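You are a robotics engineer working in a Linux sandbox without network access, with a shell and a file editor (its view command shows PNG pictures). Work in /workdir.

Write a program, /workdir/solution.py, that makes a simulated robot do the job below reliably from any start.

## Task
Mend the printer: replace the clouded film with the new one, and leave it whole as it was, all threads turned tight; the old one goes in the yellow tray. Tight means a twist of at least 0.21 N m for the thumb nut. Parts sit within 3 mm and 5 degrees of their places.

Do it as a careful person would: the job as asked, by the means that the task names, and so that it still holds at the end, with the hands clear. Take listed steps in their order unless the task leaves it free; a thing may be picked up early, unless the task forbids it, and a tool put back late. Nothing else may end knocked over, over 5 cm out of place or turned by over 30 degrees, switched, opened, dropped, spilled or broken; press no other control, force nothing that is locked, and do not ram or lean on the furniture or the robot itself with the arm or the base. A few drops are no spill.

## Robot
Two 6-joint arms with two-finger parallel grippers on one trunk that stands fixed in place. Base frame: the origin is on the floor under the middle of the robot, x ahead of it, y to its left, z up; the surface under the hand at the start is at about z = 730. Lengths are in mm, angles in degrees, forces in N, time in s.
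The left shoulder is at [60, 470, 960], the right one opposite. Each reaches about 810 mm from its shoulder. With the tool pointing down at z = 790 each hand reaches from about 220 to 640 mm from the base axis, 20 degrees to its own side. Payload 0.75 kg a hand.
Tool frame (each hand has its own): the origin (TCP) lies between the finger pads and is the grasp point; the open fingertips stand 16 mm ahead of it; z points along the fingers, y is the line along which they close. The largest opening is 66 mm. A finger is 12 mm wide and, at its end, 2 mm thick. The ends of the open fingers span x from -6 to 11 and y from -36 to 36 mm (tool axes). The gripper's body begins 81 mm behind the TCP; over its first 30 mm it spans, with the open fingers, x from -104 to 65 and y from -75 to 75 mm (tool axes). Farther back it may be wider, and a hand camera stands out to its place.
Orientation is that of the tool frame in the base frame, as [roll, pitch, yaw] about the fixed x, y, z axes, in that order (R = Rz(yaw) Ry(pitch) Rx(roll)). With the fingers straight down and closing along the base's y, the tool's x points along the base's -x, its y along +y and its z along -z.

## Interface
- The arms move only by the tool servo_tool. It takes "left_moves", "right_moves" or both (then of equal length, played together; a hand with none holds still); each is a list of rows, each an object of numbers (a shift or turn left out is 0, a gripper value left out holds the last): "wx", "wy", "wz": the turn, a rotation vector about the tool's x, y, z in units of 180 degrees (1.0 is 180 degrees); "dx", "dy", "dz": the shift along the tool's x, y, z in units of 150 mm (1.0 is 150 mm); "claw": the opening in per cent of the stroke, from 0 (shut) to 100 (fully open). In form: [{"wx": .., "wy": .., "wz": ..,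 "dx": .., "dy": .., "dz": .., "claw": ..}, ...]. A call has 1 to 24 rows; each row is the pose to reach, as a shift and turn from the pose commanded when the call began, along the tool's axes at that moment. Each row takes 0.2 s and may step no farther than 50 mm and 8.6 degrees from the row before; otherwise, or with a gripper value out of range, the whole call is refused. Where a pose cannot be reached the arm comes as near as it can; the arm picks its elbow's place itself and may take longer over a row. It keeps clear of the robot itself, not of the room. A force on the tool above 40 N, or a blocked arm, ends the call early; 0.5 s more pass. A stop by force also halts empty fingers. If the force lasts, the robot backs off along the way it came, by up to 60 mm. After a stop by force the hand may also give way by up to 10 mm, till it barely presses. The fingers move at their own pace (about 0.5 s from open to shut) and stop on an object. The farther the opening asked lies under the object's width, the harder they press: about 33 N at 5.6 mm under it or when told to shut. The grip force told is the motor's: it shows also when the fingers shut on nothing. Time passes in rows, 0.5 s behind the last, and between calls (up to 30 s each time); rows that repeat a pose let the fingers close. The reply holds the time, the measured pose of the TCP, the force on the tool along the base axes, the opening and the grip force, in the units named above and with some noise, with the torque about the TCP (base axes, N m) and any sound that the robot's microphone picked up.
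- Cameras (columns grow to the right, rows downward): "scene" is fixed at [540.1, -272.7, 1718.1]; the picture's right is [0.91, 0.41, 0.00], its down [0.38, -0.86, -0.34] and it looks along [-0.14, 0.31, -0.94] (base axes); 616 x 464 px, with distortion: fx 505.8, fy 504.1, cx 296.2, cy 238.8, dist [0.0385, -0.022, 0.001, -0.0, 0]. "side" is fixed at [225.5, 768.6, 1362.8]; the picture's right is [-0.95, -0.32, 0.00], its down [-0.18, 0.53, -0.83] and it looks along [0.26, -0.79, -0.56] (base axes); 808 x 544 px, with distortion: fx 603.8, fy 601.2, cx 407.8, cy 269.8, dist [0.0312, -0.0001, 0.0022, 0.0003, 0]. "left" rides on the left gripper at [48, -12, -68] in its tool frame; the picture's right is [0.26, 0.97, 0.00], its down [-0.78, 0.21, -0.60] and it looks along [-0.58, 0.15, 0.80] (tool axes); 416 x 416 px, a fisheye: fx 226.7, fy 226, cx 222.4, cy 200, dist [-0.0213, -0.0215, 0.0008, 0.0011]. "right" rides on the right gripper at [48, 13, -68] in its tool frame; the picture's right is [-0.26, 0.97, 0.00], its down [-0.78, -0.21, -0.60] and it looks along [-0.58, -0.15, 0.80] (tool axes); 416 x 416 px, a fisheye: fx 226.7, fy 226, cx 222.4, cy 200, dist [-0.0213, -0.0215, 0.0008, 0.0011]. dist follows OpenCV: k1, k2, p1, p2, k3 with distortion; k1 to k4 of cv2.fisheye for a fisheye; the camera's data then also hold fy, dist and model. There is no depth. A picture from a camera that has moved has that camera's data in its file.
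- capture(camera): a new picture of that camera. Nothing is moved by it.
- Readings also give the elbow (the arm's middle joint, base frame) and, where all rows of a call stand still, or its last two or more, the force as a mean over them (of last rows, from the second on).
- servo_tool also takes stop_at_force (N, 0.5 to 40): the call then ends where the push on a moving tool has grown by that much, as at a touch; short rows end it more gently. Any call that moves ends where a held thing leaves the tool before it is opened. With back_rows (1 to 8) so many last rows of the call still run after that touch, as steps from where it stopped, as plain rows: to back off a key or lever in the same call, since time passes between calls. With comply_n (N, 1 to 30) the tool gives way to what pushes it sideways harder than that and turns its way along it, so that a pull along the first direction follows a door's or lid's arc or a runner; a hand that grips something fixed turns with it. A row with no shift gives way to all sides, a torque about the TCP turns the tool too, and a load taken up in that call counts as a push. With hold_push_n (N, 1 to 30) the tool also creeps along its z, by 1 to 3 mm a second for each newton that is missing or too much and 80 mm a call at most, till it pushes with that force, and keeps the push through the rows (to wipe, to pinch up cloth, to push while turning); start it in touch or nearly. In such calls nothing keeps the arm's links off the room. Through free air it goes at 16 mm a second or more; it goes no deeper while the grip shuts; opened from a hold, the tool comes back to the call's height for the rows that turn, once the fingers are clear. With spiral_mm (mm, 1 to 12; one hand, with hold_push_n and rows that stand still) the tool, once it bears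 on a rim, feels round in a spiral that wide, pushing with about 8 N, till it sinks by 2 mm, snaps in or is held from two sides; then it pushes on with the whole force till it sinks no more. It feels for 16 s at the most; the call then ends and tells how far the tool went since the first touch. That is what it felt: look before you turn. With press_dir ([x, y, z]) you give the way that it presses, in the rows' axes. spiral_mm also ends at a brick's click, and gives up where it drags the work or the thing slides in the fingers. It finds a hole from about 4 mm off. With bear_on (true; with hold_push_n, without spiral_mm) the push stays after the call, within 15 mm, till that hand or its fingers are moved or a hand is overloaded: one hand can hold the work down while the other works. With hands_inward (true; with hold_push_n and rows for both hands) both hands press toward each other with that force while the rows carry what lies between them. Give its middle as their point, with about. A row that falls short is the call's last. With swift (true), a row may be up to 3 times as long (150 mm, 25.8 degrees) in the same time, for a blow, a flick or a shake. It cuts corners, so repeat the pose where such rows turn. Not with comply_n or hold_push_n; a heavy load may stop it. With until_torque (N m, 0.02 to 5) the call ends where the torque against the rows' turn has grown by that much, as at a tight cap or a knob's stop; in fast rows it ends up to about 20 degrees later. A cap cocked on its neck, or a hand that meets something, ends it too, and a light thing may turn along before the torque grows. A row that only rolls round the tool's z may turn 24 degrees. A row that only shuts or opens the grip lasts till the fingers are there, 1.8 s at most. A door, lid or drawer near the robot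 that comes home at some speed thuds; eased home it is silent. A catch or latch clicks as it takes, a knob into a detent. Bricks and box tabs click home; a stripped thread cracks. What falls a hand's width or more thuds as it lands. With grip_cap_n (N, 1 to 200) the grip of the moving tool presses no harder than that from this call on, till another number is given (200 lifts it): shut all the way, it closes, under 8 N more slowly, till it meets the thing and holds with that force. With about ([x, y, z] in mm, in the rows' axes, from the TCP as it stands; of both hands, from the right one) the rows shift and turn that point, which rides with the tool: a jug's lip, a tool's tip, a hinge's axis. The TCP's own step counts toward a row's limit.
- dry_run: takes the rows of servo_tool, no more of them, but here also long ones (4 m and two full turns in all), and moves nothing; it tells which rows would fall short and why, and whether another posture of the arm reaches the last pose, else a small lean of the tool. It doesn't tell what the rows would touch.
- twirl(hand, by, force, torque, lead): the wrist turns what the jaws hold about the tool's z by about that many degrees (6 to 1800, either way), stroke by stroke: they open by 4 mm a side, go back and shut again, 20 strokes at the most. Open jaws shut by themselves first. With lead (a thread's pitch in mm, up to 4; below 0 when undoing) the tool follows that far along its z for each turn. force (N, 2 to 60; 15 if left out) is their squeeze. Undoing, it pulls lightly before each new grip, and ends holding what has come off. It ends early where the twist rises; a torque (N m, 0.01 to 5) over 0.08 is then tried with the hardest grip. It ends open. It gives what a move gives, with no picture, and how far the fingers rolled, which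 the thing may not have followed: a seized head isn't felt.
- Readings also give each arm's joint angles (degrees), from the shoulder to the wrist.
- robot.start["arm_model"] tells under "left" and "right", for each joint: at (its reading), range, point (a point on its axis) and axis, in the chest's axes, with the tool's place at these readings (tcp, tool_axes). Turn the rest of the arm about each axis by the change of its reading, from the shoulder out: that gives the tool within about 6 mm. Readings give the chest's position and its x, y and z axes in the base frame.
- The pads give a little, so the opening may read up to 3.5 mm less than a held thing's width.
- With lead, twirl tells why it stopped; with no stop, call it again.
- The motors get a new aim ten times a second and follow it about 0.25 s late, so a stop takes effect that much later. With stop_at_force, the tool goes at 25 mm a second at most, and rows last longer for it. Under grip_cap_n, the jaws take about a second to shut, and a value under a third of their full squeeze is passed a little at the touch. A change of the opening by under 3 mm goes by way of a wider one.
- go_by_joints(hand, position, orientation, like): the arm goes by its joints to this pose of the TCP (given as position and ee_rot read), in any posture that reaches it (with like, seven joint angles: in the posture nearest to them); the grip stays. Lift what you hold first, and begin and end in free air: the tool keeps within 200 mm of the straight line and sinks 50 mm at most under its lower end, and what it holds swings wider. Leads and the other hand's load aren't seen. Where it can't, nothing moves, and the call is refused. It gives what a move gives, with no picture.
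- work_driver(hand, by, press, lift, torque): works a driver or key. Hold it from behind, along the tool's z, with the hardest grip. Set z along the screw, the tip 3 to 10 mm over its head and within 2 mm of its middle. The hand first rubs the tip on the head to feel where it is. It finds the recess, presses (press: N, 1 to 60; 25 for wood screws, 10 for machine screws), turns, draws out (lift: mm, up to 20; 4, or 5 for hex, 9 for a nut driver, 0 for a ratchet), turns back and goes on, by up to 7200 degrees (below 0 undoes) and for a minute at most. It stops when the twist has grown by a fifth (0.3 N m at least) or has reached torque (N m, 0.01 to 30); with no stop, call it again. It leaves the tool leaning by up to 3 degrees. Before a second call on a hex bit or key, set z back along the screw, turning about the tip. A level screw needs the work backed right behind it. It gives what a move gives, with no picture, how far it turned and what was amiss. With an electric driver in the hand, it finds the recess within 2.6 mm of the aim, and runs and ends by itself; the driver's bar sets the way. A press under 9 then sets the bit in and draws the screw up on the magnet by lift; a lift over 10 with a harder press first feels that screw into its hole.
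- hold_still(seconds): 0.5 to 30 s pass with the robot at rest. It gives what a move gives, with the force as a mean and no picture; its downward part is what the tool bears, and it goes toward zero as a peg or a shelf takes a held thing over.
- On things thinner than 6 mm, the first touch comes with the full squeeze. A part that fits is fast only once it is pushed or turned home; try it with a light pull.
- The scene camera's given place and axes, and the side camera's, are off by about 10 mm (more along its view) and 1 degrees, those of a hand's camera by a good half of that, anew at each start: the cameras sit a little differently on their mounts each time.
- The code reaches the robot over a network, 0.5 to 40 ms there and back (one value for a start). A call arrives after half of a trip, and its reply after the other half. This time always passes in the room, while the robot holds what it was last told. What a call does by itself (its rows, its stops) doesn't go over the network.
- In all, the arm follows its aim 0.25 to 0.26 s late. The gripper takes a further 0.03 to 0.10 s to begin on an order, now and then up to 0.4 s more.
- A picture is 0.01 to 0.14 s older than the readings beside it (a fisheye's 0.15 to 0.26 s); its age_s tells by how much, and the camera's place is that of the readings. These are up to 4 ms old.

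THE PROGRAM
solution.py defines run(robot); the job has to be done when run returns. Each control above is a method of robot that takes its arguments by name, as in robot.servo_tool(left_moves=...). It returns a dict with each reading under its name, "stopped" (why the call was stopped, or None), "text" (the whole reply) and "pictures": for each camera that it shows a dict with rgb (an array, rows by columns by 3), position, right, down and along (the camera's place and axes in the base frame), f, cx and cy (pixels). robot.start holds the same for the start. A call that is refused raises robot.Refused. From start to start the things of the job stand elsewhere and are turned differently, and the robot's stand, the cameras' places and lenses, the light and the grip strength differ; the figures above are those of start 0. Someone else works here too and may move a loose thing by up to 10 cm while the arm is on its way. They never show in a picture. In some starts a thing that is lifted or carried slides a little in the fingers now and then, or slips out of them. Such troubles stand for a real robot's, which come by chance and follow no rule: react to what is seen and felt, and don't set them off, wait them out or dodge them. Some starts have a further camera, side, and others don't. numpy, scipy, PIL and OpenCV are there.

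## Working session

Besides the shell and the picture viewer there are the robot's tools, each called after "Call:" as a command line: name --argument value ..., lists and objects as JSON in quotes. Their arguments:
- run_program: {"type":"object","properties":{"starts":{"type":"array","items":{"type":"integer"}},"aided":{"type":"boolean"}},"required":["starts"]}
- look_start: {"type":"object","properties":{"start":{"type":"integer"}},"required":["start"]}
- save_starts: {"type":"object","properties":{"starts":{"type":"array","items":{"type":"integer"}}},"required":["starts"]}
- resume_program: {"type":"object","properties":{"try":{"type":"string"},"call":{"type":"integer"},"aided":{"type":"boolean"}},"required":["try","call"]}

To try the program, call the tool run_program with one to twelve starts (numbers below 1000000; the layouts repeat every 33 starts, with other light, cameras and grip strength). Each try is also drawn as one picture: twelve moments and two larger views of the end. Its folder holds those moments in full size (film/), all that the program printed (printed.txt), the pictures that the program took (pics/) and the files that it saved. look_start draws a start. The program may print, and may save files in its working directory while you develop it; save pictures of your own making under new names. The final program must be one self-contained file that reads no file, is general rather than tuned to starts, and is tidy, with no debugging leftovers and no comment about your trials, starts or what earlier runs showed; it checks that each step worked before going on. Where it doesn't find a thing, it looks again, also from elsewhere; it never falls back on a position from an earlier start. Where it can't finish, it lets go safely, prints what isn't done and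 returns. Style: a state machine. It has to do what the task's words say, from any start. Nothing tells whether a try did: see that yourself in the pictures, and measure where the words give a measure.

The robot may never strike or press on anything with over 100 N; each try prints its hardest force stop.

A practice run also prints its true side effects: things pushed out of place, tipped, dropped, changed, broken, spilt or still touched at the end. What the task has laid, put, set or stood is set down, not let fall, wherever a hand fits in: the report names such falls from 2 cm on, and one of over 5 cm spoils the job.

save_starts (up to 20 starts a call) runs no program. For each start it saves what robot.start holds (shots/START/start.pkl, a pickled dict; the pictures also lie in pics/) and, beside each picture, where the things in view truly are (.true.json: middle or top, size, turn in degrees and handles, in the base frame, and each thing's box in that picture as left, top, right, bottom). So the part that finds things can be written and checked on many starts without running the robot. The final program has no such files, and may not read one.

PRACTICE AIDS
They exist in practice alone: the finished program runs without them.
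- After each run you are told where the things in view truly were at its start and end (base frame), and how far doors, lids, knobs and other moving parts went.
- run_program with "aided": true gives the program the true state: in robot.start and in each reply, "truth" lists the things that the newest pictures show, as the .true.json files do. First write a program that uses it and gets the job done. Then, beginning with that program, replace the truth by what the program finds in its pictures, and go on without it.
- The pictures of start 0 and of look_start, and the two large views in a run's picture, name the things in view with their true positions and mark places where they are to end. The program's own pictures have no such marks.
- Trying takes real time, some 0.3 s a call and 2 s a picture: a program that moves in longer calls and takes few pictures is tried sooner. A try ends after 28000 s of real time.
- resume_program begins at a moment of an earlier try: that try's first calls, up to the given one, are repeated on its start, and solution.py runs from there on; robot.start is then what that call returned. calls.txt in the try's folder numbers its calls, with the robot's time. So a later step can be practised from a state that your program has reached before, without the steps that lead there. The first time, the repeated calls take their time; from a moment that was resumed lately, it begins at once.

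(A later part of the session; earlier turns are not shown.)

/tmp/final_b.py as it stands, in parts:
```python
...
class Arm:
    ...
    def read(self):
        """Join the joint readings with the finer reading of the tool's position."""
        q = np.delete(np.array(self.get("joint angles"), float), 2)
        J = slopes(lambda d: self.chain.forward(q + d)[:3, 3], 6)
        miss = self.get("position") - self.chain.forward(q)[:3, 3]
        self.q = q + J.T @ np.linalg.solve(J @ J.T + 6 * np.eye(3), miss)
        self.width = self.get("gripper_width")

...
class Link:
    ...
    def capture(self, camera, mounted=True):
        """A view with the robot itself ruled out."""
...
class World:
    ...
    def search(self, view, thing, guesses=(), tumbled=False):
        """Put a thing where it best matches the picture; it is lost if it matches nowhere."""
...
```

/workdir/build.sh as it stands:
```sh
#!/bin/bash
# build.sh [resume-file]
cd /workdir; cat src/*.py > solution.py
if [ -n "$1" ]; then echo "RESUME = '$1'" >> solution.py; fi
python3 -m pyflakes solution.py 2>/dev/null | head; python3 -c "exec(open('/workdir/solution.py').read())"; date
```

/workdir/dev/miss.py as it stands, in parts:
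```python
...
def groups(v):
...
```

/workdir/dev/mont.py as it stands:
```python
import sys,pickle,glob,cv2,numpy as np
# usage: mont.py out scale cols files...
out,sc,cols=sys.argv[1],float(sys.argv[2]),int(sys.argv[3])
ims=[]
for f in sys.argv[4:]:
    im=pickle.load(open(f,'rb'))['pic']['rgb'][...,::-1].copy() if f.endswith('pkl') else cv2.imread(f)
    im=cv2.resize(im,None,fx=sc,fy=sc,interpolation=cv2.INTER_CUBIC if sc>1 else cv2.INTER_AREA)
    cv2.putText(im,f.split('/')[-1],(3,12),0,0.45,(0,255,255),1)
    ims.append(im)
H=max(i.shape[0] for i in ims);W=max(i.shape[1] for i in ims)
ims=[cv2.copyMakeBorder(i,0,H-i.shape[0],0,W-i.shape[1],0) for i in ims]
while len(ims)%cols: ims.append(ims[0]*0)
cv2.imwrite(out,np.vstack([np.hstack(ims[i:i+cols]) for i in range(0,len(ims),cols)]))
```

View /workdir/runs/056_start750/film.png

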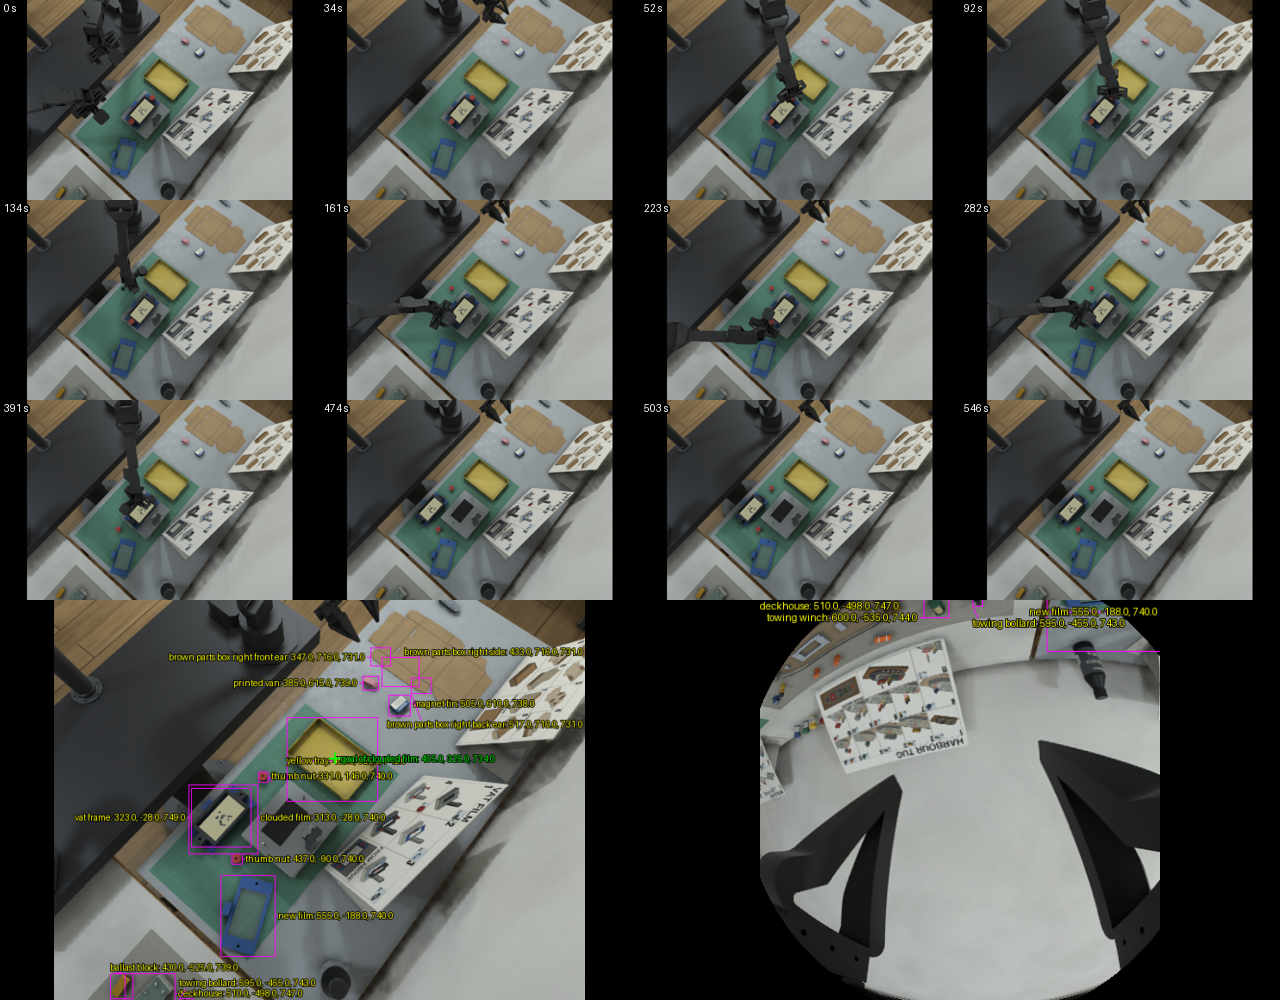

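```bash
cd /workdir; awk '{d=$2-p; p=$2; if ($1>=230) printf "%s:%.1f%s ", $1, d, substr($4,1,1)} END{print ""}' runs/056_start750/calls.txt | fold -w 220; ls runs/056_start750/pics | grep png | tail -60 | tr '\n' ' '; grep capture runs/056_start750/calls.txt | tail -55 | awk '{printf "%s ", $1}'; cat src/50_world.py
```

```text
230:0.7s 231:1.3s 232:0.7s 233:0.9s 234:0.1c 235:4.6s 236:0.0c 237:1.9s 238:0.7s 239:0.7s 240:0.7s 241:1.4s 242:0.7s 243:0.9s 244:2.0s 245:0.0c 246:0.3c 247:5.5s 248:3.1s 249:0.0c 250:2.3s 251:0.0c 252:2.0s 253:0.9s 254:
1.4s 255:1.5s 256:1.6s 257:1.5s 258:1.6s 259:1.5s 260:1.5s 261:1.6s 262:1.5s 263:0.0c 264:5.5s 265:0.0c 266:2.9s 267:0.7s 268:1.3s 269:1.4s 270:0.7s 271:1.2s 272:2.0s 273:0.0c 274:0.2c 275:4.9s 276:0.0c 277:3.4s 278:0.8s
 279:0.7s 280:1.3s 281:3.2s 282:0.0c 283:4.1s 284:0.0c 285:2.7s 286:4.5s 287:0.0c 288:2.8s 289:1.3c 290:3.9s 291:0.1c 292:2.6s 293:4.2s 294:0.0c 295:2.6s 296:1.2c 297:4.0s 298:0.1c 299:2.6s 300:4.2s 301:0.0c 302:2.6s 303
:1.3c 304:3.8s 305:0.0c 306:2.6s 307:4.2s 308:0.0c 309:2.7s 310:1.3c 311:3.9s 312:0.1c 313:2.6s 314:4.2s 315:0.0c 316:2.6s 317:1.2c 318:3.9s 319:0.0c 320:2.8s 321:4.2s 322:0.0c 323:2.6s 324:1.2c 325:3.9s 326:0.0c 327:2.6
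s 328:4.3s 329:0.0c 330:2.7s 331:1.2c 332:3.9s 333:0.0c 334:2.7s 335:4.2s 336:0.0c 337:2.6s 
126_right.png 132_right.png 139_right.png 147_right.png 152_right.png 157_right.png 163_right.png 170_right.png 174_right.png 180_right.png 185_right.png 191_right.png 197_right.png 201_right.png 207_right.png 213_right.png 218_right.png 223_right.png 230_right.png 234_right.png 239_right.png 244_right.png 250_right.png 255_right.png 262_right.png 271_right.png 273_right.png 282_right.png 283_scene.png 286_left.png 288_left.png 301_left.png 303_left.png 312_left.png 313_scene.png 315_left.png 321_scene.png 323_left.png 326_right.png 328_scene.png 330_left.png 333_right.png 335_scene.png 337_left.png 340_right.png 342_scene.png 344_left.png 347_right.png 349_scene.png 351_left.png 354_right.png 356_scene.png 358_left.png 361_right.png 363_scene.png 365_left.png 368_right.png 370_scene.png 372_left.png 375_right.png 131 136 142 146 151 156 161 166 170 175 181 185 190 196 200 205 209 215 219 226 234 236 245 246 249 251 263 265 273 274 276 282 284 287 289 291 294 296 298 301 303 305 308 310 312 315 317 319 322 324 326 329 331 333 336 # ---------------------------------------------------------------------------
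# Where things are
# ---------------------------------------------------------------------------


def room_in(cells):
    """For each cell of the grid, the distance to the nearest one that is not among these."""
    return cv2.distanceTransform(np.uint8(cells), cv2.DIST_L2, 3) * CELL


def footprint(bodies):
    """The cells of the grid that bodies stand on."""
    covered = np.zeros(GRID.shape[:2], np.uint8)
    for shape, T in bodies:
        cells = (apply(T, np.concatenate(shape.hulls))[:, :2] - GRID[0, 0]) / CELL
        cv2.fillConvexPoly(covered, cv2.convexHull(np.int32(cells[:, ::-1].round())), 1)
    return covered > 0


class Printer:
    """A Kalman filter on the printer's place (x, y, z, yaw) and on each joint's offset and play."""
    OFFSET = np.array([1.3, 0.8, 0.8, 3.5, 1.5, 4.5])
    PLAY = np.array([0.12, 0.08, 0.08, 0.2, 0.2, 0.15])

    def __init__(self, arms):
        self.arms, self.lost = arms, True
        self.x = np.r_[0, 0, TABLE + DECK, np.zeros(25)]
        self.P = np.diag(np.square(np.r_[0, 0, 4, 0, np.tile(np.r_[self.OFFSET, self.PLAY], 2)]))

    @property
    def pose(self):
        return shift(*self.x[:3]) @ turn_z(self.x[3])

    def error(self, arm, x):
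        return x[4:].reshape(2, 2, 6)[self.arms.index(arm)].sum(0)

    def may_have_slid(self, distance):
        self.P[[0, 1, 3], [0, 1, 3]] += np.square([distance, distance, 0.3 * distance])

    def put_roughly(self, T):
        self.x[[0, 1, 3]], self.lost = (*T[:2, 3], yaw_of(T)), False
        self.P[[0, 1, 3], [0, 1, 3]] += np.square([30, 30, 6])

    def may_have_played(self, arm):
        play = 10 + 12 * self.arms.index(arm) + np.arange(6)
        keep = np.ones(len(self.x))
        keep[play] = 0.5
        self.x *= keep
        self.P *= np.outer(keep, keep)
        self.P[play, play] += 0.75 * self.PLAY ** 2
        arm.error = self.error(arm, self.x)

    def observe(self, arm, view, group, others, start=None):
        """Match the printer to a hand camera's picture, and learn from it if it matches."""
        def seen(x):
            return inv(arm.chain.forward(arm.q + self.error(arm, x)) @ arm.mount) @ shift(*x[:3]) @ turn_z(x[3])

        expected = inv(seen(self.x))
        H = slopes(lambda d: untwist(expected @ seen(self.x + d)), len(self.x))
        belief = np.linalg.inv(4 * H @ self.P @ H.T + np.diag([1, 1, 1, 0.1, 0.1, 0.1]))
        fit = Fit(view, group, self.pose, belief, others, 6 if start is None else 14, start)
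        miss = untwist(inv(self.pose) @ fit.pose)
        trace('  look', arm.name, 'q %.2f' % fit.quality, fit.count, miss)  #DBG
        if fit.count > 30 and fit.quality > (0.45 if fit.count > 120 else 0.55):
            noise = np.linalg.inv(fit.information / 8 + 1e-4 * np.eye(6)) + np.diag([0.02] * 3 + [0.002] * 3)
            if miss @ np.linalg.solve(H @ self.P @ H.T + noise, miss) > 16:
                trace('  printer slid?')  #DBG
                self.may_have_slid(3)
            gain = self.P @ H.T @ np.linalg.inv(H @ self.P @ H.T + noise)
            self.x += gain @ miss
            self.P -= gain @ H @ self.P
            self.P = (self.P + self.P.T) / 2
            for each in self.arms:
                each.error = self.error(each, self.x)
            view.pose, self.lost = arm.pose @ arm.mount, False
            return True
        return False


class Thing:
    """A loose part. Its pose is kept relative to its parent: the printer, an arm, or None for the room.

    A nut is fast when it is tight, and undone by so many degrees from there.
    """

    def __init__(self, name, shape, period, seat=None, grips=()):
        self.name, self.shape, self.period, self.seat, self.grips = name, shape, period, seat, grips
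        self.colour = shape.materials[0]
        self.parent = self.local = None
        self.lost, self.shows_from_above, self.fallen = True, False, False
        self.fast, self.undone = True, 0.0

    @property
    def mounted(self):
        return isinstance(self.parent, Printer)

    @property
    def seated(self):
        return self.mounted and self.undone < 40

    @property
    def pose(self):
        return self.local if self.parent is None else self.parent.pose @ self.local

    @property
    def holes(self):
        return [(0, 0, 0)] if self.shape is NUT else [(0, -STUD_Y, 0), (0, STUD_Y, 0)]

    def tumbles(self):
        """How it may lie after a fall, relative to a level pose."""
        if self.shape is NUT:
            return [shift(), NUT.tipped(180, 0), *NUT_ON_ITS_SIDE]
        tips = [(0, 0), *product((10, 22), range(0, 360, 45)), *product((40, 60), range(0, 360, 90))]
        return [shift(z=z) @ self.shape.tipped(*tip) for tip in tips for z in (0, 14)]

    def least_turned(self, T, before):
        """Of the poses in which the thing looks as it does at T, the one nearest to another."""
        return T @ turn_z(self.period * round(yaw_of(inv(T) @ before) / self.period))

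    def put(self, T, parent=None):
        self.parent, self.local = parent, twist(untwist(T if parent is None else inv(parent.pose) @ T))
        self.lost = False


class World:
    """What the cameras have shown of the printer, its parts, the tray and the free mat."""

    def __init__(self, link):
        self.link, self.printer = link, None
        self.nuts = [Thing(f"{name} thumb nut", NUT, 30, shift(0, y, FRAME_TOP), NUT_GRIPS)
                     for name, y in (("left", STUD_Y), ("right", -STUD_Y))]
        self.frame = Thing("frame", FRAME, 180, shift(z=FILM_TOP), FRAME_GRIPS)
        self.old_film = Thing("clouded film", OLD_FILM, 360, shift(), FILM_GRIPS)
        self.new_film = Thing("new film", NEW_FILM, 360, shift(), FILM_GRIPS)
        self.tray = Thing("tray", TRAY, 180)
        self.things = [*self.nuts, self.frame, self.old_film, self.new_film, self.tray]
        self.mat, self.bare = np.zeros((2, *GRID.shape[:2]), bool)

    @property
    def table(self):
        return self.printer.pose[2, 3] - DECK

    def bodies(self, *without):
        known = [(t.shape, t.pose) for t in self.things if t.local is not None and t not in without]
        return known + [(PRINTER, self.printer.pose)] * (self.printer not in without)

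    def held_by(self, arm):
        return next((t for t in self.things if t.parent is arm), None)

    def in_tray(self, thing):
        if thing.lost or self.tray.lost or thing.parent:
            return False
        return (np.abs(apply(inv(self.tray.pose) @ thing.pose, thing.shape.points)) < (80, 120, 32)).all()

    def strays(self):
        """The loose parts that lie on or under something else, the uppermost first."""
        loose = [t for t in self.things if t.grips and t.parent is None and t.local is not None
                 and not (t is self.old_film and self.in_tray(t))]
        piled = [t for t in loose if (footprint([(t.shape, t.pose)]) & footprint(self.bodies(t))).sum() > 30]
        return sorted(piled, key=lambda t: -apply(t.pose, t.shape.points)[:, 2].mean())

    def on_studs(self, thing):
        """Whether a stud reaches into one of a part's holes."""
        x, y, z = apply(inv(self.printer.pose) @ thing.pose, thing.holes).T
        return ((np.hypot(x, abs(y) - STUD_Y) < (4 if thing.shape is NUT else 8)) & (z < STUD_TOP - 2)).any()

    def find_printer(self, view):
        """Look for the printer with the parts that sit on it; at the start it is whole."""
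        parts = [*self.nuts, self.frame, self.old_film]
        group, others = [(PRINTER, shift())] + [(t.shape, t.seat) for t in parts], []
        if self.printer:
            group, others = self.printer_group()
        fits = [Fit(view, group, T @ turn_z(yaw), spread((20, 20, 10, 2, 2, 10)), others, 14 if view.fisheye else 4)
                for T in propose(view, group[1:], TABLE + DECK, 180, count=2) for yaw in (0, 180)]
        trace('  find printer', view.camera, [(round(f.quality, 2), f.count, f.pose[:3, 3], round(yaw_of(f.pose))) for f in fits])  #DBG
        fits = [fit for fit in fits if fit.quality > 0.5]
        if self.printer:
            fits = [fit for fit in fits if norm(untwist(inv(self.printer.pose) @ fit.pose)) < 140]
        elif fits:
            self.printer = Printer(self.link.arms)
            for part in parts:
                part.parent, part.local, part.lost = self.printer, part.seat, False
        if fits:
            self.printer.put_roughly(max(fits, key=lambda fit: fit.count).pose)
        return bool(fits)

    def printer_group(self):
        """The printer with the parts that sit on it, and all the other bodies."""
        parts = [t for t in self.things if t.parent is self.printer and t.local is t.seat]
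        group = [(t.shape, t.seat) for t in parts] or [(SCREEN, shift())]
        return [(PRINTER, shift())] + group, self.bodies(self.printer, *parts)

    def look(self, arm, at_printer=False, first=False):
        """A picture from a hand. Where the printer shows in it, it corrects the hand's and the printer's pose."""
        self.printer.may_have_played(arm)
        self.printer.may_have_slid(0.2)
        view = self.link.capture(arm.name)
        group, others = self.printer_group()
        P = self.printer.pose
        start = aim_roughly(view, [(shape, P @ T) for shape, T in group]) @ P if first else None
        found = self.printer.observe(arm, view, group, others, start)
        snap(self, view)  #DBG
        if at_printer and not found:
            self.printer.may_have_slid(30)
            starts = [P] + [T @ turn_z(180 * (abs(wrap(yaw_of(T) - yaw_of(P))) > 90))
                            for T in propose(view, group, P[2, 3], 360)]
            if not any(self.printer.observe(arm, view, group, others, T) for T in starts):
                self.printer.lost = True
                raise Trouble("the printer is not where it was")
        return view

    def measure(self, view, thing, sigmas, starts=(np.eye(4),), frame=np.eye(4)):
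        """Match a thing close to where it is thought to be; sigmas and starts are given in a frame fixed to it."""
        guess, belief, best = thing.pose, spread(sigmas, frame), None
        for start in starts:
            fit = Fit(view, [(thing.shape, shift())], guess, belief, self.bodies(thing), 14,
                      guess @ frame @ start @ inv(frame))
            best = fit if best is None or fit.count * fit.quality > best.count * best.quality else best
            if best.quality > 0.85:
                break
        trace('  measure', thing.name, 'q %.2f' % best.quality, best.count, untwist(inv(guess) @ best.pose), versus(self, thing, best.pose))  #DBG
        if best.quality < 0.5 or best.count < 20 or not self.looks_like(view, thing, best.pose):
            return False
        thing.put(best.pose, thing.parent)
        return True

    def measure_held(self, view, thing):
        """Match a held thing, which may have slid or swung between the pads."""
        starts = [shift(z=z) @ turn_y(angle) for angle in (0, 8, -8, 18, -18, 30, -30) for z in (0, 7)]
        return self.measure(view, thing, (4, 1, 4, 1.5, 6, 1.5), starts, inv(thing.local) @ shift(*PAD))

    def locate(self, view, thing):
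        """Match a thing that the hands don't hold where it was; if that is not convincing, in the whole picture."""
        guesses = [thing.pose @ turn_z(yaw) for yaw in (0, 15 if thing.shape is NUT else 4, -4)]
        return self.search(view, thing, guesses, thing.fallen)

    def looks_like(self, view, thing, T):
        others = self.bodies(thing)
        if thing.colour == BLUE and (agreement(view, [(OLD_FILM, T)], others, CREAM) > 0.4) != (thing is self.old_film):
            return False
        return agreement(view, [(thing.shape, T)], others, thing.colour) > (0.2 if thing.colour == BLACK else 0.45)

    def candidates(self, view, thing):
        """Poses at which a picture may show a thing: on the table, or on the printer."""
        others, P = self.bodies(thing), self.printer.pose
        alike = view.covered([apply(T, hull) for shape, T in others for hull in shape.hulls_of(thing.colour)])
        deck = footprint([(PRINTER, P)])
        for floor, area in ((self.table, ~deck & ~footprint([(shape, P) for shape in BACKDROP])), (P[2, 3], deck)):
            yield from propose(view, [(thing.shape, shift())], floor, thing.period, alike, area)
        if thing.seat is not None and view.fisheye:
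            yield P @ thing.seat

    def search(self, view, thing, guesses=(), tumbled=False):
        """Put a thing where it best matches the picture; it is lost if it matches nowhere."""
        others, best, best_score = self.bodies(thing), None, 0
        slack = 5 if tumbled else 1 if view.fisheye else 0.1
        sigmas = (10, 10, slack * (0.5 if tumbled and thing.shape is NUT else 2), slack, slack, 10)
        starts = chain(guesses, self.candidates(view, thing))
        if tumbled:
            starts = [T @ tumble for tumble, T in product(thing.tumbles(), starts)]
        for T in starts:
            if any(shape is thing.shape and norm((place - T)[:3, 3]) < 20 for shape, place in others):
                continue
            belief = spread(sigmas, inv(T) @ shift(*T[:3, 3]))
            fit = Fit(view, [(thing.shape, shift())], T, belief, others, 14 if view.fisheye else 4)
            moved = 100
            if thing.local is not None:
                fit.pose = thing.least_turned(fit.pose, thing.pose)
                moved = norm(untwist(inv(thing.pose) @ fit.pose))
            least_quality = 0.5 if view.fisheye and (moved > 5 or fit.count < 90) else 0.4
            score = fit.count * fit.quality * (fit.quality > least_quality) / (1 + moved / 200)
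            if score > best_score and self.looks_like(view, thing, fit.pose):
                best, best_score = fit, score
                if fit.quality > 0.88 and view.fisheye and (fit.count > 100 or not tumbled):
                    break
        trace('  search', view.camera, thing.name, *(('q %.2f' % best.quality, best.count, best.pose[:3, 3], round(yaw_of(best.pose)), 'tilt %.0f' % tilt_of(best.pose), versus(self, thing, best.pose)) if best else ['NOT FOUND']))  #DBG
        thing.lost = best is None
        if best:
            self.place(thing, self.tab_side(view, thing, best.pose) if thing.colour == BLUE else best.pose)
        return not thing.lost

    def tab_side(self, view, film, T):
        """A film's pose, turned round if its tab shows on the other side."""
        here, opposite = (agreement(view, [(TAB, T @ turn_z(yaw))], self.bodies(film), BLUE) for yaw in (0, 180))
        trace('  tab %.2f %.2f' % (here, opposite)) if opposite > 0.2 or here < 0.5 else None  #DBG
        return T @ turn_z(180) if opposite > here + 0.4 else T

    def place(self, thing, T):
        """Note where a thing was seen: in its place on the printer, or loose."""
        thing.put(T)
        if thing.seat is not None:
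            off = thing.least_turned(inv(self.printer.pose @ thing.seat) @ T, shift())
            if norm(off[:2, 3]) < 4 and tilt_of(off) < 3:
                if thing.shape is NUT and -3 < off[2, 3] < 9:
                    thing.put(T, self.printer)
                elif abs(off[2, 3]) < 3 and abs(yaw_of(off)) < 3:
                    thing.parent, thing.local = self.printer, thing.seat

    def survey(self):
        """See from above whether the loose things that no arm hides still lie where they did."""
        view = self.overview()
        for thing in self.things:
            if thing.local is None:
                self.search(view, thing)
            elif thing.parent is None and not thing.lost:
                pixels = view.project(apply(inv(view.pose) @ thing.pose, thing.shape.points))
                if (view.at(view.free, pixels) > 0).mean() > 0.6:
                    before, showed = thing.pose, thing.shows_from_above
                    thing.shows_from_above = self.search(view, thing, [before])
                    then, now = (view.project(apply(inv(view.pose) @ T, thing.shape.middle))
                                 for T in (before, thing.pose))
                    if norm(now - then) < 0.013 * view.focal[0]:
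                        thing.local, thing.lost = before, showed and not thing.shows_from_above

    def overview(self):
        """A picture from the scene camera, whose pose is set by the printer; it also renews the free table."""
        view = self.link.capture("scene")
        if self.link.scene_camera is None:
            P = self.printer.pose
            group, others = self.printer_group()
            belief = spread((8, 8, 15, 1, 1, 1), inv(P) @ view.pose)
            for T in propose(view, group[1:], P[2, 3], 180, count=1):
                fit = Fit(view, group, P, belief, others, 4, shift(*(T - P)[:3, 3]) @ P)
                trace('  camera', fit.quality, fit.count, untwist(inv(P) @ fit.pose))  #DBG
                if fit.quality > 0.5 and norm((fit.pose - P)[:3, 3]) < 80:
                    view.pose = self.link.scene_camera = P @ inv(fit.pose) @ view.pose
        snap(self, view)  #DBG
        labels, light, seen = (view.from_above(a, self.table) for a in (view.labels, view.image[..., 1], view.free > 0))
        self.mat[seen] = labels[seen] == GREEN
        uneven = cv2.morphologyEx(light, cv2.MORPH_GRADIENT, np.ones((3, 3))) > 0.12 * light
        off_mat = room_in(room_in(self.mat) < 15) - 15
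        self.bare[seen] = (self.mat | (labels == OTHER) & (off_mat < 120) & (~uneven | (off_mat < 8)))[seen]
        return view
```

```bash
cd /workdir && cmp solution.py old/final_e.py && P=runs/056_start750/pics && python3 dev/mont.py /tmp/m750.png 1.2 3 $P/286_left.png $P/288_left.png $P/301_left.png $P/303_left.png $P/312_left.png $P/315_left.png; cat src/45_grips.py; sed -n 60,125p src/20_shapes.py
```

```text
# ---------------------------------------------------------------------------
# Grips
# ---------------------------------------------------------------------------

PAD = np.array([3.0, 0.0, 13.5])
NUT_WIDTH = 27.0
# tool is the tool's pose in the thing's frame.
Grip = namedtuple("Grip", "tool width cost")


def pinch(x, y, height, yaw, lean, width, cost=0.0, pad=PAD[0]):
    """A grip across a width at (x, y) of a thing, with the fingertips down to a height, leaning about the pads."""
    tip = 2.5 * abs(np.cos(np.radians(lean))) + 4.5 * abs(np.sin(np.radians(lean)))
    tool = shift(x, y, height + tip) @ turn_z(yaw) @ turn_y(-lean) @ DOWN @ shift(-pad, 0, -PAD[2])
    return Grip(tool, width, cost + (lean / 15) ** 2)


def backed_off(tool, distance):
    """A tool pose raised in the plane of the pads; close to the platform, it is also drawn away from that."""
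    way = np.array([float(tool[0, 3] < PLATFORM_EDGE + 40), 0, 1])
    way -= (way @ tool[:3, 1]) * tool[:3, 1]
    return shift(*way * distance / norm(way)) @ tool


def sets_down(tool):
    """Whether a tool pose is one for setting a thing down."""
    return tilt_of(tool @ DOWN) < 55 and abs(tool[2, 1]) < 0.2


def nut_grip(yaw, lean, firm=False):
    """On the wrist's axis, a nut is turned by one joint alone; in the middle of the pads, it is held more firmly."""
    return pinch(0, 0, 7.5, yaw, lean, NUT_WIDTH, pad=2.5 if lean or firm else 0.0)


LEANS = (0, 10, -10, 20, -20, 30, -30, 40, -40, 50)
# The steep leans are for a nut that lies on its side or upside down.
NUT_GRIPS = ([nut_grip(yaw, lean) for yaw in FLATS for lean in LEANS]
             + [pinch(0, 0, 6.5, yaw, lean, NUT_WIDTH) for yaw in FLATS for lean in (45, -45, 90, -90, 135, -135)])
# The frame is taken off its middle, toward the camera, which then sees one of its ends.
FRAME_GRIPS = [pinch(x, y, height, yaw, lean, 8, cost) for x in (-42.8, 42.8) for y, yaw in ((30, -90), (-30, 90))
               for height, cost in ((5, 0), (14, 1.5)) for lean in LEANS]
FRAME_GRIPS += [pinch(x, y, 5, yaw, lean, 9.5, cost=20) for x in (-27, 27) for y in (-69.2, 69.2)
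                for yaw in (0, 180) for lean in LEANS]
FILM_GRIPS = [pinch(-58, 0, 9, yaw, lean, width, cost) for lean in LEANS
              for yaw, width, cost in ((-90, 20, 0), (90, 20, 0), (0, 33.4, 5), (180, 33.4, 5))]
# A film's low rim gives a poor hold; it serves where the tab is out of reach.
FILM_GRIPS += [pinch(43, 0, 3, yaw, lean, 10, cost=40) for yaw in (-90, 90) for lean in LEANS]

def dotted(edges, gap):
    """Points along edges, at most gap apart."""
    points = np.concatenate([np.linspace(a, b, int(norm(b - a) / gap) + 2) for a, b in edges])
    return np.unique(points.round(1), axis=0)


def box(x0, x1, y0, y1, bottom, top, material):
    return np.array([(x0, y0), (x1, y0), (x1, y1), (x0, y1)], float), bottom, top, material


def disc(x, y, radius, bottom, top, material, sides=12):
    a = np.arange(sides) * 2 * np.pi / sides
    return np.c_[x + radius * np.cos(a), y + radius * np.sin(a)], bottom, top, material


def ring(x_out, y_out, x_in, y_in, *rest):
    return [box(-x_out, -x_in, -y_out, y_out, *rest), box(x_in, x_out, -y_out, y_out, *rest),
            box(-x_in, x_in, y_in, y_out, *rest), box(-x_in, x_in, -y_out, -y_in, *rest)]


TABLE, DECK, STUD_Y, STUD_TOP, FILM_TOP, FRAME_TOP = 730.0, 60.0, 86.0, 42.0, 6.0, 32.0
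TAB = Shape(box(-68, -48, -16.7, 16.7, 0, 20, BLUE))
CARRIER = [*ring(48, 98, 38, 64, 1.8, 6, BLUE), *ring(48, 98, 44, 72, 0, 1.8, BLUE), *TAB.prisms]
NEW_FILM = Shape(*CARRIER)
OLD_FILM = Shape(*CARRIER, box(-38, 38, -64, 64, 0, 1.8, CREAM))
FRAME = Shape(*ring(46.8, 73.9, 38.7, 64.4, 0, 26, BLACK),
              box(-13.9, 13.9, 73.9, 98, 0, 26, BLACK), box(-13.9, 13.9, -98, -73.9, 0, 26, BLACK),
              *[disc(0, y, 4, 25, 26.02, HOLE) for y in (-STUD_Y, STUD_Y)])
NUT = Shape(disc(0, 0, 14, 5, 20, RED), disc(0, 0, 9, 0, 5, YELLOW), disc(0, 0, 3.1, -0.02, 20.02, BLACK))
FLATS = range(15, 360, 30)
NUT_ON_ITS_SIDE = [NUT.tipped(90, flat) for flat in FLATS]
TRAY = Shape(*ring(78.5, 118.5, 74, 114, 0, 24, YELLOW), box(-74, 74, -114, 114, 0, 4, YELLOW))
PRINTER = Shape(box(-70.5, 114.3, -104, 104, -3, 0, STEEL), box(-72, 116.7, -106, 106, -58, -3, WHITE),
                box(92.5, 111.2, -21.6, 21.6, 0, 155, BLACK),
                box(76, 94, -18, 18, 118, 148, UNSURE), box(86, 94, -6, 6, 0, 155, UNSURE),
                *[disc(0, y, 3.2, 0, STUD_TOP, UNSURE, 6) for y in (-STUD_Y, STUD_Y)])
SCREEN = Shape(box(-35, 35, -61.5, 61.5, -1, 0.2, BLACK))
# Space to keep out of: the robot's platform (base frame), the foot of each arm (from its shoulder),
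# and the leaflet and all else behind the printer.
PLATFORM_EDGE = 178.0
PLATFORM = Shape(box(-200, PLATFORM_EDGE, -800, 800, 770, 836, UNSURE))
ARM_FOOT = Shape(*[disc(0, 0, radius, -124, top, UNSURE) for radius, top in ((112, -115), (82, -45), (65, 120))])
BACKDROP = [Shape(box(150, 600, -70, 800, -60, 210, UNSURE)), Shape(box(300, 600, -800, -70, -60, 210, UNSURE))]
ROOM_AT_TAB = Shape(box(-90, -48, -20, 20, 0, 20, UNSURE))

# One finger in the tool's frame, with y counted from its pad: cross-sections
# (z, x from, x to, y from, y to) and three straight edges of its outline.
FINGER = np.array([(16, -0.5, 8.5, 0, 2.5), (-25, -15.5, 16, 4, 22.5), (-36, -19, 20, 5, 23),
                   (-40.5, -21, 24, 5.5, 40.5), (-54.5, -25, 22.5, 7, 33), (-80, -20, 14, 8.5, 33)])
FINGER_EDGES = np.array([[(2.47, -0.15, 16.69), (-3.02, 0.16, 14.11)],
                         [(-4.18, 0.76, 8.14), (-24.36, 6.48, -48.52)],
                         [(9.40, 4.24, 11.46), (15.72, 17.61, -19.11)]])


# The rest of the hand: the fingers' rail, the camera, the housing opposite to it and the wrist.
HAND_BLOCKS = [block((-30, 35), (-75, 75), (-125, -79)), block((30, 68), (-28, 28), (-100, -58)),
               block((-102, -30), (-21, 21), (-135, -96)), block((-112, -100), (-21, 21), (-135, -108)),
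               block((-32, 32), (-36, 36), (-230, -125))]


def finger_hulls(width):
    corners = np.array([[(x, y + width / 2, s[0]) for x in s[1:3] for y in s[3:]] for s in FINGER])
    return [corners[i:i + 2].reshape(-1, 3) * (1, side, 1) for side in (-1, 1) for i in range(len(FINGER) - 1)]


@lru_cache
```

View /tmp/m750.png

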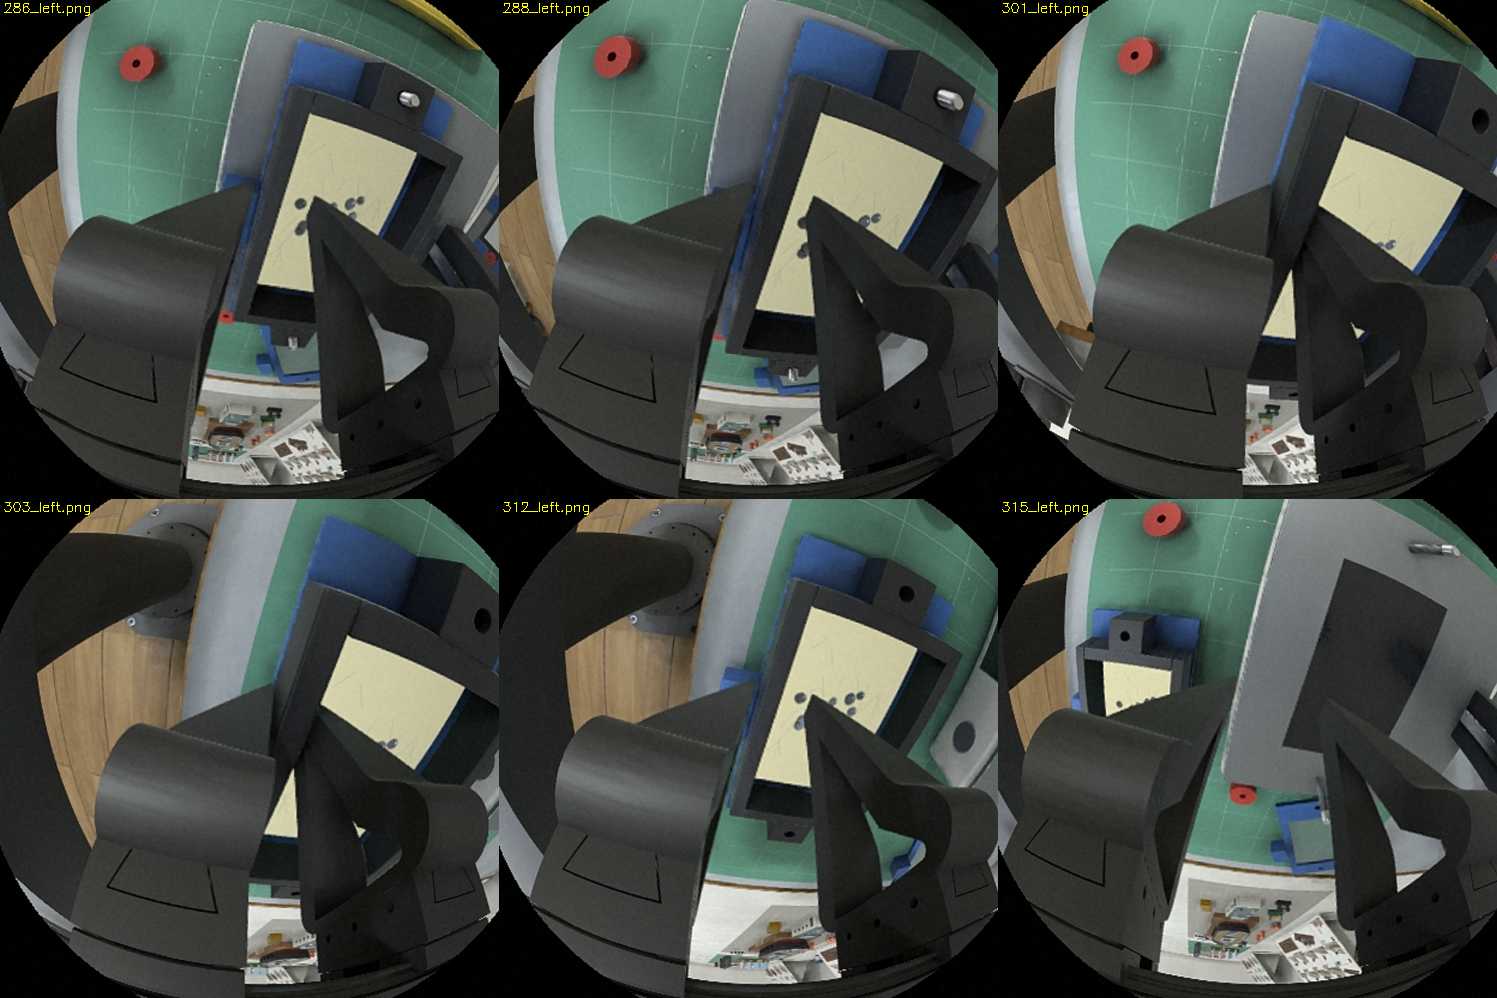

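```bash
cd /workdir && cat > solution.py <<'EOF'
def run(robot):
    print("\n".join(l for l in robot.start["text"].split("\n") if not l.startswith("right")))
    robot.capture(camera="left")
    robot.capture(camera="scene")
EOF
cat > dev/framegrip.py <<'EOF'
import glob,re,numpy as np
rows=[]
for f in sorted(glob.glob('runs/*/log.txt')):
    if int(f.split('/')[1][:3])<21: continue
    L=open(f).read().split('\n')
    for i,l in enumerate(L):
        if 'STATE pick frame' in l:
            seg=[]
            for k in L[i+1:]:
                if 'STATE' in k: break
                seg.append(k)
            s='\n'.join(seg)
            p=re.search(r'plan frame (\w+) yaw (\S+) lean (\S+) (\w+)',s); st=re.search(r'settled (\d) \[([^\]]*)\]',s); g=re.search(r'grip (\S+) (\S+)',s)
            if p and st and g: rows.append((f.split('/')[1],p.groups(),st.group(1),np.array(st.group(2).split(),float),float(g.group(1))))
for r in rows:
    if r[1][3]!='Printer': print(r[0],*r[1],r[2],r[3].round(1),r[4])
EOF
python3 dev/framegrip.py | tail -70
```

```text
031_start205 left 0 0 NoneType 4 [-0.2 -1.  -0.9  0.4 -0.4 -0. ] 9.5
031_start205 left 0 0 NoneType 2 [ 0.5 -0.5 -0.5  0.  -0.5  0.1] 9.5
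031_start205 left 0 0 NoneType 0 [-0.7 -0.7  0.3 -0.1 -0.2 -0.2] 9.5
031_start205 left 0 0 NoneType 1 [-0.2 -0.6 -0.2 -0.2 -0.3  0. ] 9.5
031_start205 left 0 0 NoneType 1 [-0.7  0.7  0.3 -0.  -0.4 -0. ] 9.5
031_start205 left 0 0 NoneType 4 [-0.6 -1.1  0.1  0.2 -0.3  0. ] 9.5
031_start205 left 0 0 NoneType 4 [-0.7  0.  -0.7  0.4 -0.4  0.2] 9.5
031_start205 left 0 0 NoneType 3 [-0.8  0.   0.1  0.6 -0.7 -0.1] 9.5
031_start205 left 0 0 NoneType 1 [-0.4 -0.2 -0.3  0.1 -0.1  0.2] 9.5
031_start205 left 0 0 NoneType 4 [-0.3 -0.9 -0.1  0.3 -0.8  0.1] 9.5
031_start205 right 0 0 NoneType 1 [-0.  -0.5 -0.7  0.4 -0.4 -0. ] 9.5
031_start205 right 0 0 NoneType 2 [-0.7 -0.3 -0.6  0.1  0.2  0.2] 9.5
031_start205 right 0 0 NoneType 1 [ 0.1  0.5  0.4  0.2 -0.1 -0. ] 9.5
031_start205 right 180 0 NoneType 0 [-0.1 -0.1  0.4  0.2  0.2 -0.2] 9.5
031_start205 right 0 0 NoneType 1 [ 0.4  0.6 -1.4 -0.1 -0.1  0. ] 9.5
031_start205 right 0 0 NoneType 1 [ 0.   0.  -0.1  0.3 -0.1 -0. ] 9.5
031_start205 right 0 0 NoneType 0 [ 0.2 -0.   0.5  0.2 -0.1 -0. ] 9.5
031_start205 right 0 0 NoneType 1 [-0.4 -0.6 -0.6  0.3 -0.1 -0.1] 9.5
031_start205 right 0 0 NoneType 1 [-0.2 -0.2 -1.4 -0.1  0.3  0.1] 9.5
031_start205 right 0 0 NoneType 0 [ 0.2 -0.  -0.6  0.2  0.   0. ] 9.5
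031_start205 right 0 0 NoneType 1 [-0.5 -0.5 -0.5  0.2 -0.1  0.2] 9.5
031_start205 right 0 0 NoneType 0 [ 0.4 -0.  -0.1  0.  -0.   0.1] 9.5
031_start205 right 0 0 NoneType 4 [-0.2 -0.7  1.2 -0.4 -0.1 -0.2] 9.5
031_start205 right 180 0 NoneType 1 [ 0.3 -0.2 -1.  -0.1 -0.4  0.2] 9.5
031_start205 right 180 0 NoneType 0 [-0.5 -0.3 -0.6 -0.2  0.1 -0. ] 9.5
031_start205 right 180 0 NoneType 0 [-0.5  0.  -0.7  0.1  0.2 -0.1] 9.5
031_start205 right 180 0 NoneType 0 [-0.2  0.7 -0.5  0.  -0.2 -0.2] 9.5
031_start205 right 180 0 NoneType 2 [-0.5  0.2 -0.6 -0.  -0.   0.1] 9.5
031_start205 right 180 0 NoneType 0 [-0.6 -0.5 -0.3  0.  -0.  -0.2] 9.5
031_start206 right 0 0 NoneType 0 [-0.1 -0.5  0.6  0.3 -0.2 -0.2] 9.4
031_start208 right 180 0 NoneType 0 [ 0.7 -0.   0.2 -0.1 -0.4  0.2] 9.4
032_start205 right 90 20 NoneType 2 [ 0.2  0.6  0.5  0.2 -0.1 -0.2] 8.4
032_start208 right 90 0 NoneType 0 [ 0.3  0.1  1.1 -0.  -0.1  0.2] 8.4
032_start210 right 90 0 NoneType 0 [ 0.3 -0.4  0.3  0.1 -0.   0.1] 8.4
032_start211 right -90 0 NoneType 2 [-0.3  0.4  1.5 -0.  -0.1  0.1] 8.3
033_start205 right 90 20 NoneType 4 [-0.7  0.3  0.1  0.2 -0.1  0. ] 8.4
034_start205 right 90 20 NoneType 4 [-0.6  0.4 -0.8 -0.   0.2  0.1] 8.4
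035_start602 right 90 0 NoneType 0 [-0.7  0.3 -0.7 -0.   0.2 -0. ] 8.3
036_start611 right 90 0 NoneType 1 [ 0.8 -0.1  0.9  0.1 -0.5 -0.2] 8.6
039_start213 right -90 0 NoneType 1 [ 0.4 -0.4  0.9 -0.1 -0.4  0.2] 8.4
039_start213 right 90 0 NoneType 0 [-0.2 -0.1  0.6  0.1 -0.1  0.1] 8.4
039_start214 right -90 0 NoneType 0 [ 0.1  0.4 -0.4  0.   0.  -0.2] 8.5
039_start214 right 90 0 NoneType 1 [ 0.  -0.4 -1.   0.2 -0.1 -0. ] 8.5
039_start214 right 90 -10 NoneType 2 [-0.3 -0.  -0.9 -0.1 -0.2  0. ] 8.5
039_start215 right 90 0 NoneType 0 [-0.2 -0.7  0.6  0.2 -0.1  0.1] 8.5
039_start215 right 90 10 NoneType 0 [ 0.4  0.1  1.2 -0.3 -0.3  0.2] 8.5
039_start216 right 90 10 NoneType 1 [-0.1 -0.5 -1.4 -0.2  0.   0. ] 8.3
039_start216 right 90 0 NoneType 0 [-0.  -0.2 -0.7 -0.1  0.  -0.2] 8.3
039_start217 right -90 0 NoneType 3 [-0.6 -0.3  0.3 -0.2  0.   0.1] 8.5
039_start217 right 90 0 NoneType 0 [-0.4 -0.4 -1.   0.1 -0.1  0. ] 8.5
039_start218 right -90 -10 NoneType 0 [-0.3  0.2  0.8  0.2 -0.1  0.3] 8.4
039_start218 right 90 -10 NoneType 1 [-0.2 -0.6 -0.6  0.  -0.   0. ] 8.4
039_start219 right 90 0 NoneType 1 [ 0.3 -0.1  1.  -0.2  0.   0.1] 8.4
039_start219 right -90 0 NoneType 1 [ 0.8  0.1  0.2  0.2 -0.2 -0.1] 8.4
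039_start220 right 90 0 NoneType 0 [ 0.5  0.4 -0.5  0.   0.2 -0.2] 8.3
039_start220 right -90 0 NoneType 2 [ 0.7  0.4 -0.3  0.  -0.2  0.2] 8.3
041_start701 right 90 0 NoneType 0 [ 0.5  0.6 -0.2  0.3 -0.1  0. ] 8.4
041_start702 right 90 0 NoneType 0 [ 0.1  0.4 -0.2 -0.2 -0.1 -0.1] 8.5
047_start719 right -90 0 NoneType 0 [-0.5  0.2  0.4  0.1 -0.1  0.3] 8.5
047_start720 right 90 0 NoneType 2 [ 0.1 -0.1  0.2 -0.  -0.4 -0. ] 8.4
048_start719 right -90 0 NoneType 0 [ 0.6  0.1  0.2 -0.1  0.1 -0. ] 8.5
048_start720 right 90 0 NoneType 0 [-0.7  0.2  0.8  0.1 -0.2 -0.1] 8.4
048_start793 right -90 0 NoneType 0 [ 0.   0.3 -0.4  0.  -0.   0.1] 8.5
048_start799 left -90 0 NoneType 1 [-0.3 -0.3 -1.4  0.   0.   0.1] 8.3
048_start802 right 90 0 NoneType 0 [ 0.6  0.2  0.6 -0.1 -0.2  0.1] 8.4
048_start808 right -90 0 NoneType 2 [-0.   0.2 -0.6  0.1  0.2  0.2] 8.4
048_start816 left -90 0 NoneType 0 [ 0.1 -0.   0.7 -0.2 -0.4 -0.2] 8.3
048_start821 left 90 0 NoneType 0 [ 0.3  0.1  0.3 -0.3 -0.3 -0. ] 8.4
053_start736 right 90 0 NoneType 0 [ 0.   0.2 -0.4  0.   0.2 -0. ] 8.3
053_start742 right -90 0 NoneType 0 [-0.3 -0.1 -1.  -0.1  0.   0.2] 8.4
```

Call:
resume_program --try "056_start750" --call 253

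```text
start 750: the program ran to its end; ended at 385 s after 2 calls; force stops 0; side effects: vat film old is still touched; vat wall is still touched; picture: runs/057_start750/film.png
truly, at the start (base frame, mm): new film middle [555.0, -188.0, 740.0], turned -65.0 degrees; vat frame middle [483.0, 75.0, 809.0], turned -90.0 degrees; thumb nut middle [483.0, 161.0, 832.0], turned -90.0 degrees; thumb nut middle [483.0, -11.0, 832.0], turned -90.0 degrees; clouded film middle [473.0, 75.0, 800.0], turned -90.0 degrees; yellow tray top [455.0, 325.0, 734.0], turned -90.0 degrees; small printer middle [505.0, 75.0, 837.0], turned -90.0 degrees; yellow tray middle [455.0, 325.0, 742.0], turned -90.0 degrees
truly, at the end (base frame, mm): new film middle [555.0, -188.0, 740.0], turned -65.0 degrees; vat frame middle [481.0, 74.0, 809.0], turned -89.0 degrees; thumb nut middle [331.0, 146.0, 740.0], turned -2.0 degrees; thumb nut middle [437.0, -90.0, 740.0], turned -27.0 degrees; clouded film middle [472.0, 74.0, 800.0], turned -89.0 degrees; yellow tray top [455.0, 325.0, 734.0], turned -90.0 degrees; small printer middle [503.0, 75.0, 837.0], turned -89.0 degrees; yellow tray middle [455.0, 325.0, 742.0], turned -90.0 degrees; ballast block middle [430.0, -525.0, 739.0], turned -82.0 degrees; deckhouse middle [510.0, -498.0, 747.0], turned -95.0 degrees; vat film leaflet middle [772.0, 245.0, 863.0], turned -98.0 degrees; towing winch middle [600.0, -535.0, 744.0], turned -80.0 degrees; towing bollard middle [595.0, -455.0, 743.0], turned -98.0 degrees
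truly, parts that move: brown parts box right side turns from 90 (shut) to 0 (open) degrees: 0 at the start, 0 to 0 on the way, 0 at the end; brown parts box right front ear turns from 90 (shut) to 0 (open) degrees: -0 at the start, -0 to -0 on the way, -0 at the end; brown parts box right back ear turns from 90 (shut) to 0 (open) degrees: 0 at the start, 0 to 0 on the way, 0 at the end
time: 385.0
left_position: [438.1, 99.3, 810.0]
left_ee_rot: [-179.6, 0.6, 94.8]
left_contact_force: [-6.4, 4.3, 7.0]
left_mean force: [-3.02, 1.08, 7.35]
left_torque: [-0.05, 0.05, 0.03]
left_gripper_width: 9.2
left_grip_force: 33.1
left_joint angles: [44.2, 45.0, 0.0, 68.6, 0.7, 66.2, -41.4]
left_elbow: [242.0, 293.2, 1130.2]
left joints allow a turn about the tool's z of: [130.0, -210.0]
chest position: [-0.2, 0.0, 959.9]
chest axes: [[1.0, 0.0, 0.0002], [0.0, 1.0, 0.0], [-0.0002, 0.0, 1.0]]
```

```bash
cd /workdir && export OMP_NUM_THREADS=1 OPENBLAS_NUM_THREADS=1 && ./build.sh && grep -n "def fit_mount" -B2 -A60 src/30_vision.py; grep -h "  mount " runs/0[2-5]*/log.txt | awk '{$1="";$2=""; print}' | sort -u | wc -l
```

```text
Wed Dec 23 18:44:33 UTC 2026
281-
282-
283:def fit_mount(shots, nominal):
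284-    """The camera's pose on the tool, from pictures (view, opening) of the fingers; and the fit's quality."""
285-    best = nominal, 0.0
286-    for ahead in (0, 12, -12):
287-        T = inv(nominal @ shift(z=ahead))
288-        for reach in (24, 24, 14, 8, 4, 3):
289-            lists = []
290-            for view, width in shots:
291-                for side in (-1, 1):
292-                    for (a, b), count, way in zip(FINGER_EDGES, (6, 30, 20), (-side, -side, side)):
293-                        points = (np.linspace(a, b, count) + (0, width / 2, 0)) * (1, side, 1)
294-                        pixels, normals = view.across(apply(T, points), T[:3, :3] @ ((b - a) * (1, side, 1)) * way)
295-                        dark = np.tile(CONTRAST[WHITE, BLACK], (count, 1))
296-                        lists.append((points, *view.find_edges(pixels, -normals, dark, reach), normals))
297-            points, found, ok, normals = (np.concatenate(a) for a in zip(*lists))
298-            T, miss, _ = solve_pose(view, T, points[ok], found[ok], normals[ok], reach / 2,
299-                                    inv(nominal), spread((8, 8, 8, 0.8, 0.8, 0.8)))
300-        best = max(best, (inv(T), (np.abs(miss) < 0.8).sum() / len(ok)), key=lambda b: b[1])
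301-        if best[1] > 0.9:
302-            break
303-    return best
304-
305-
306-
206
```

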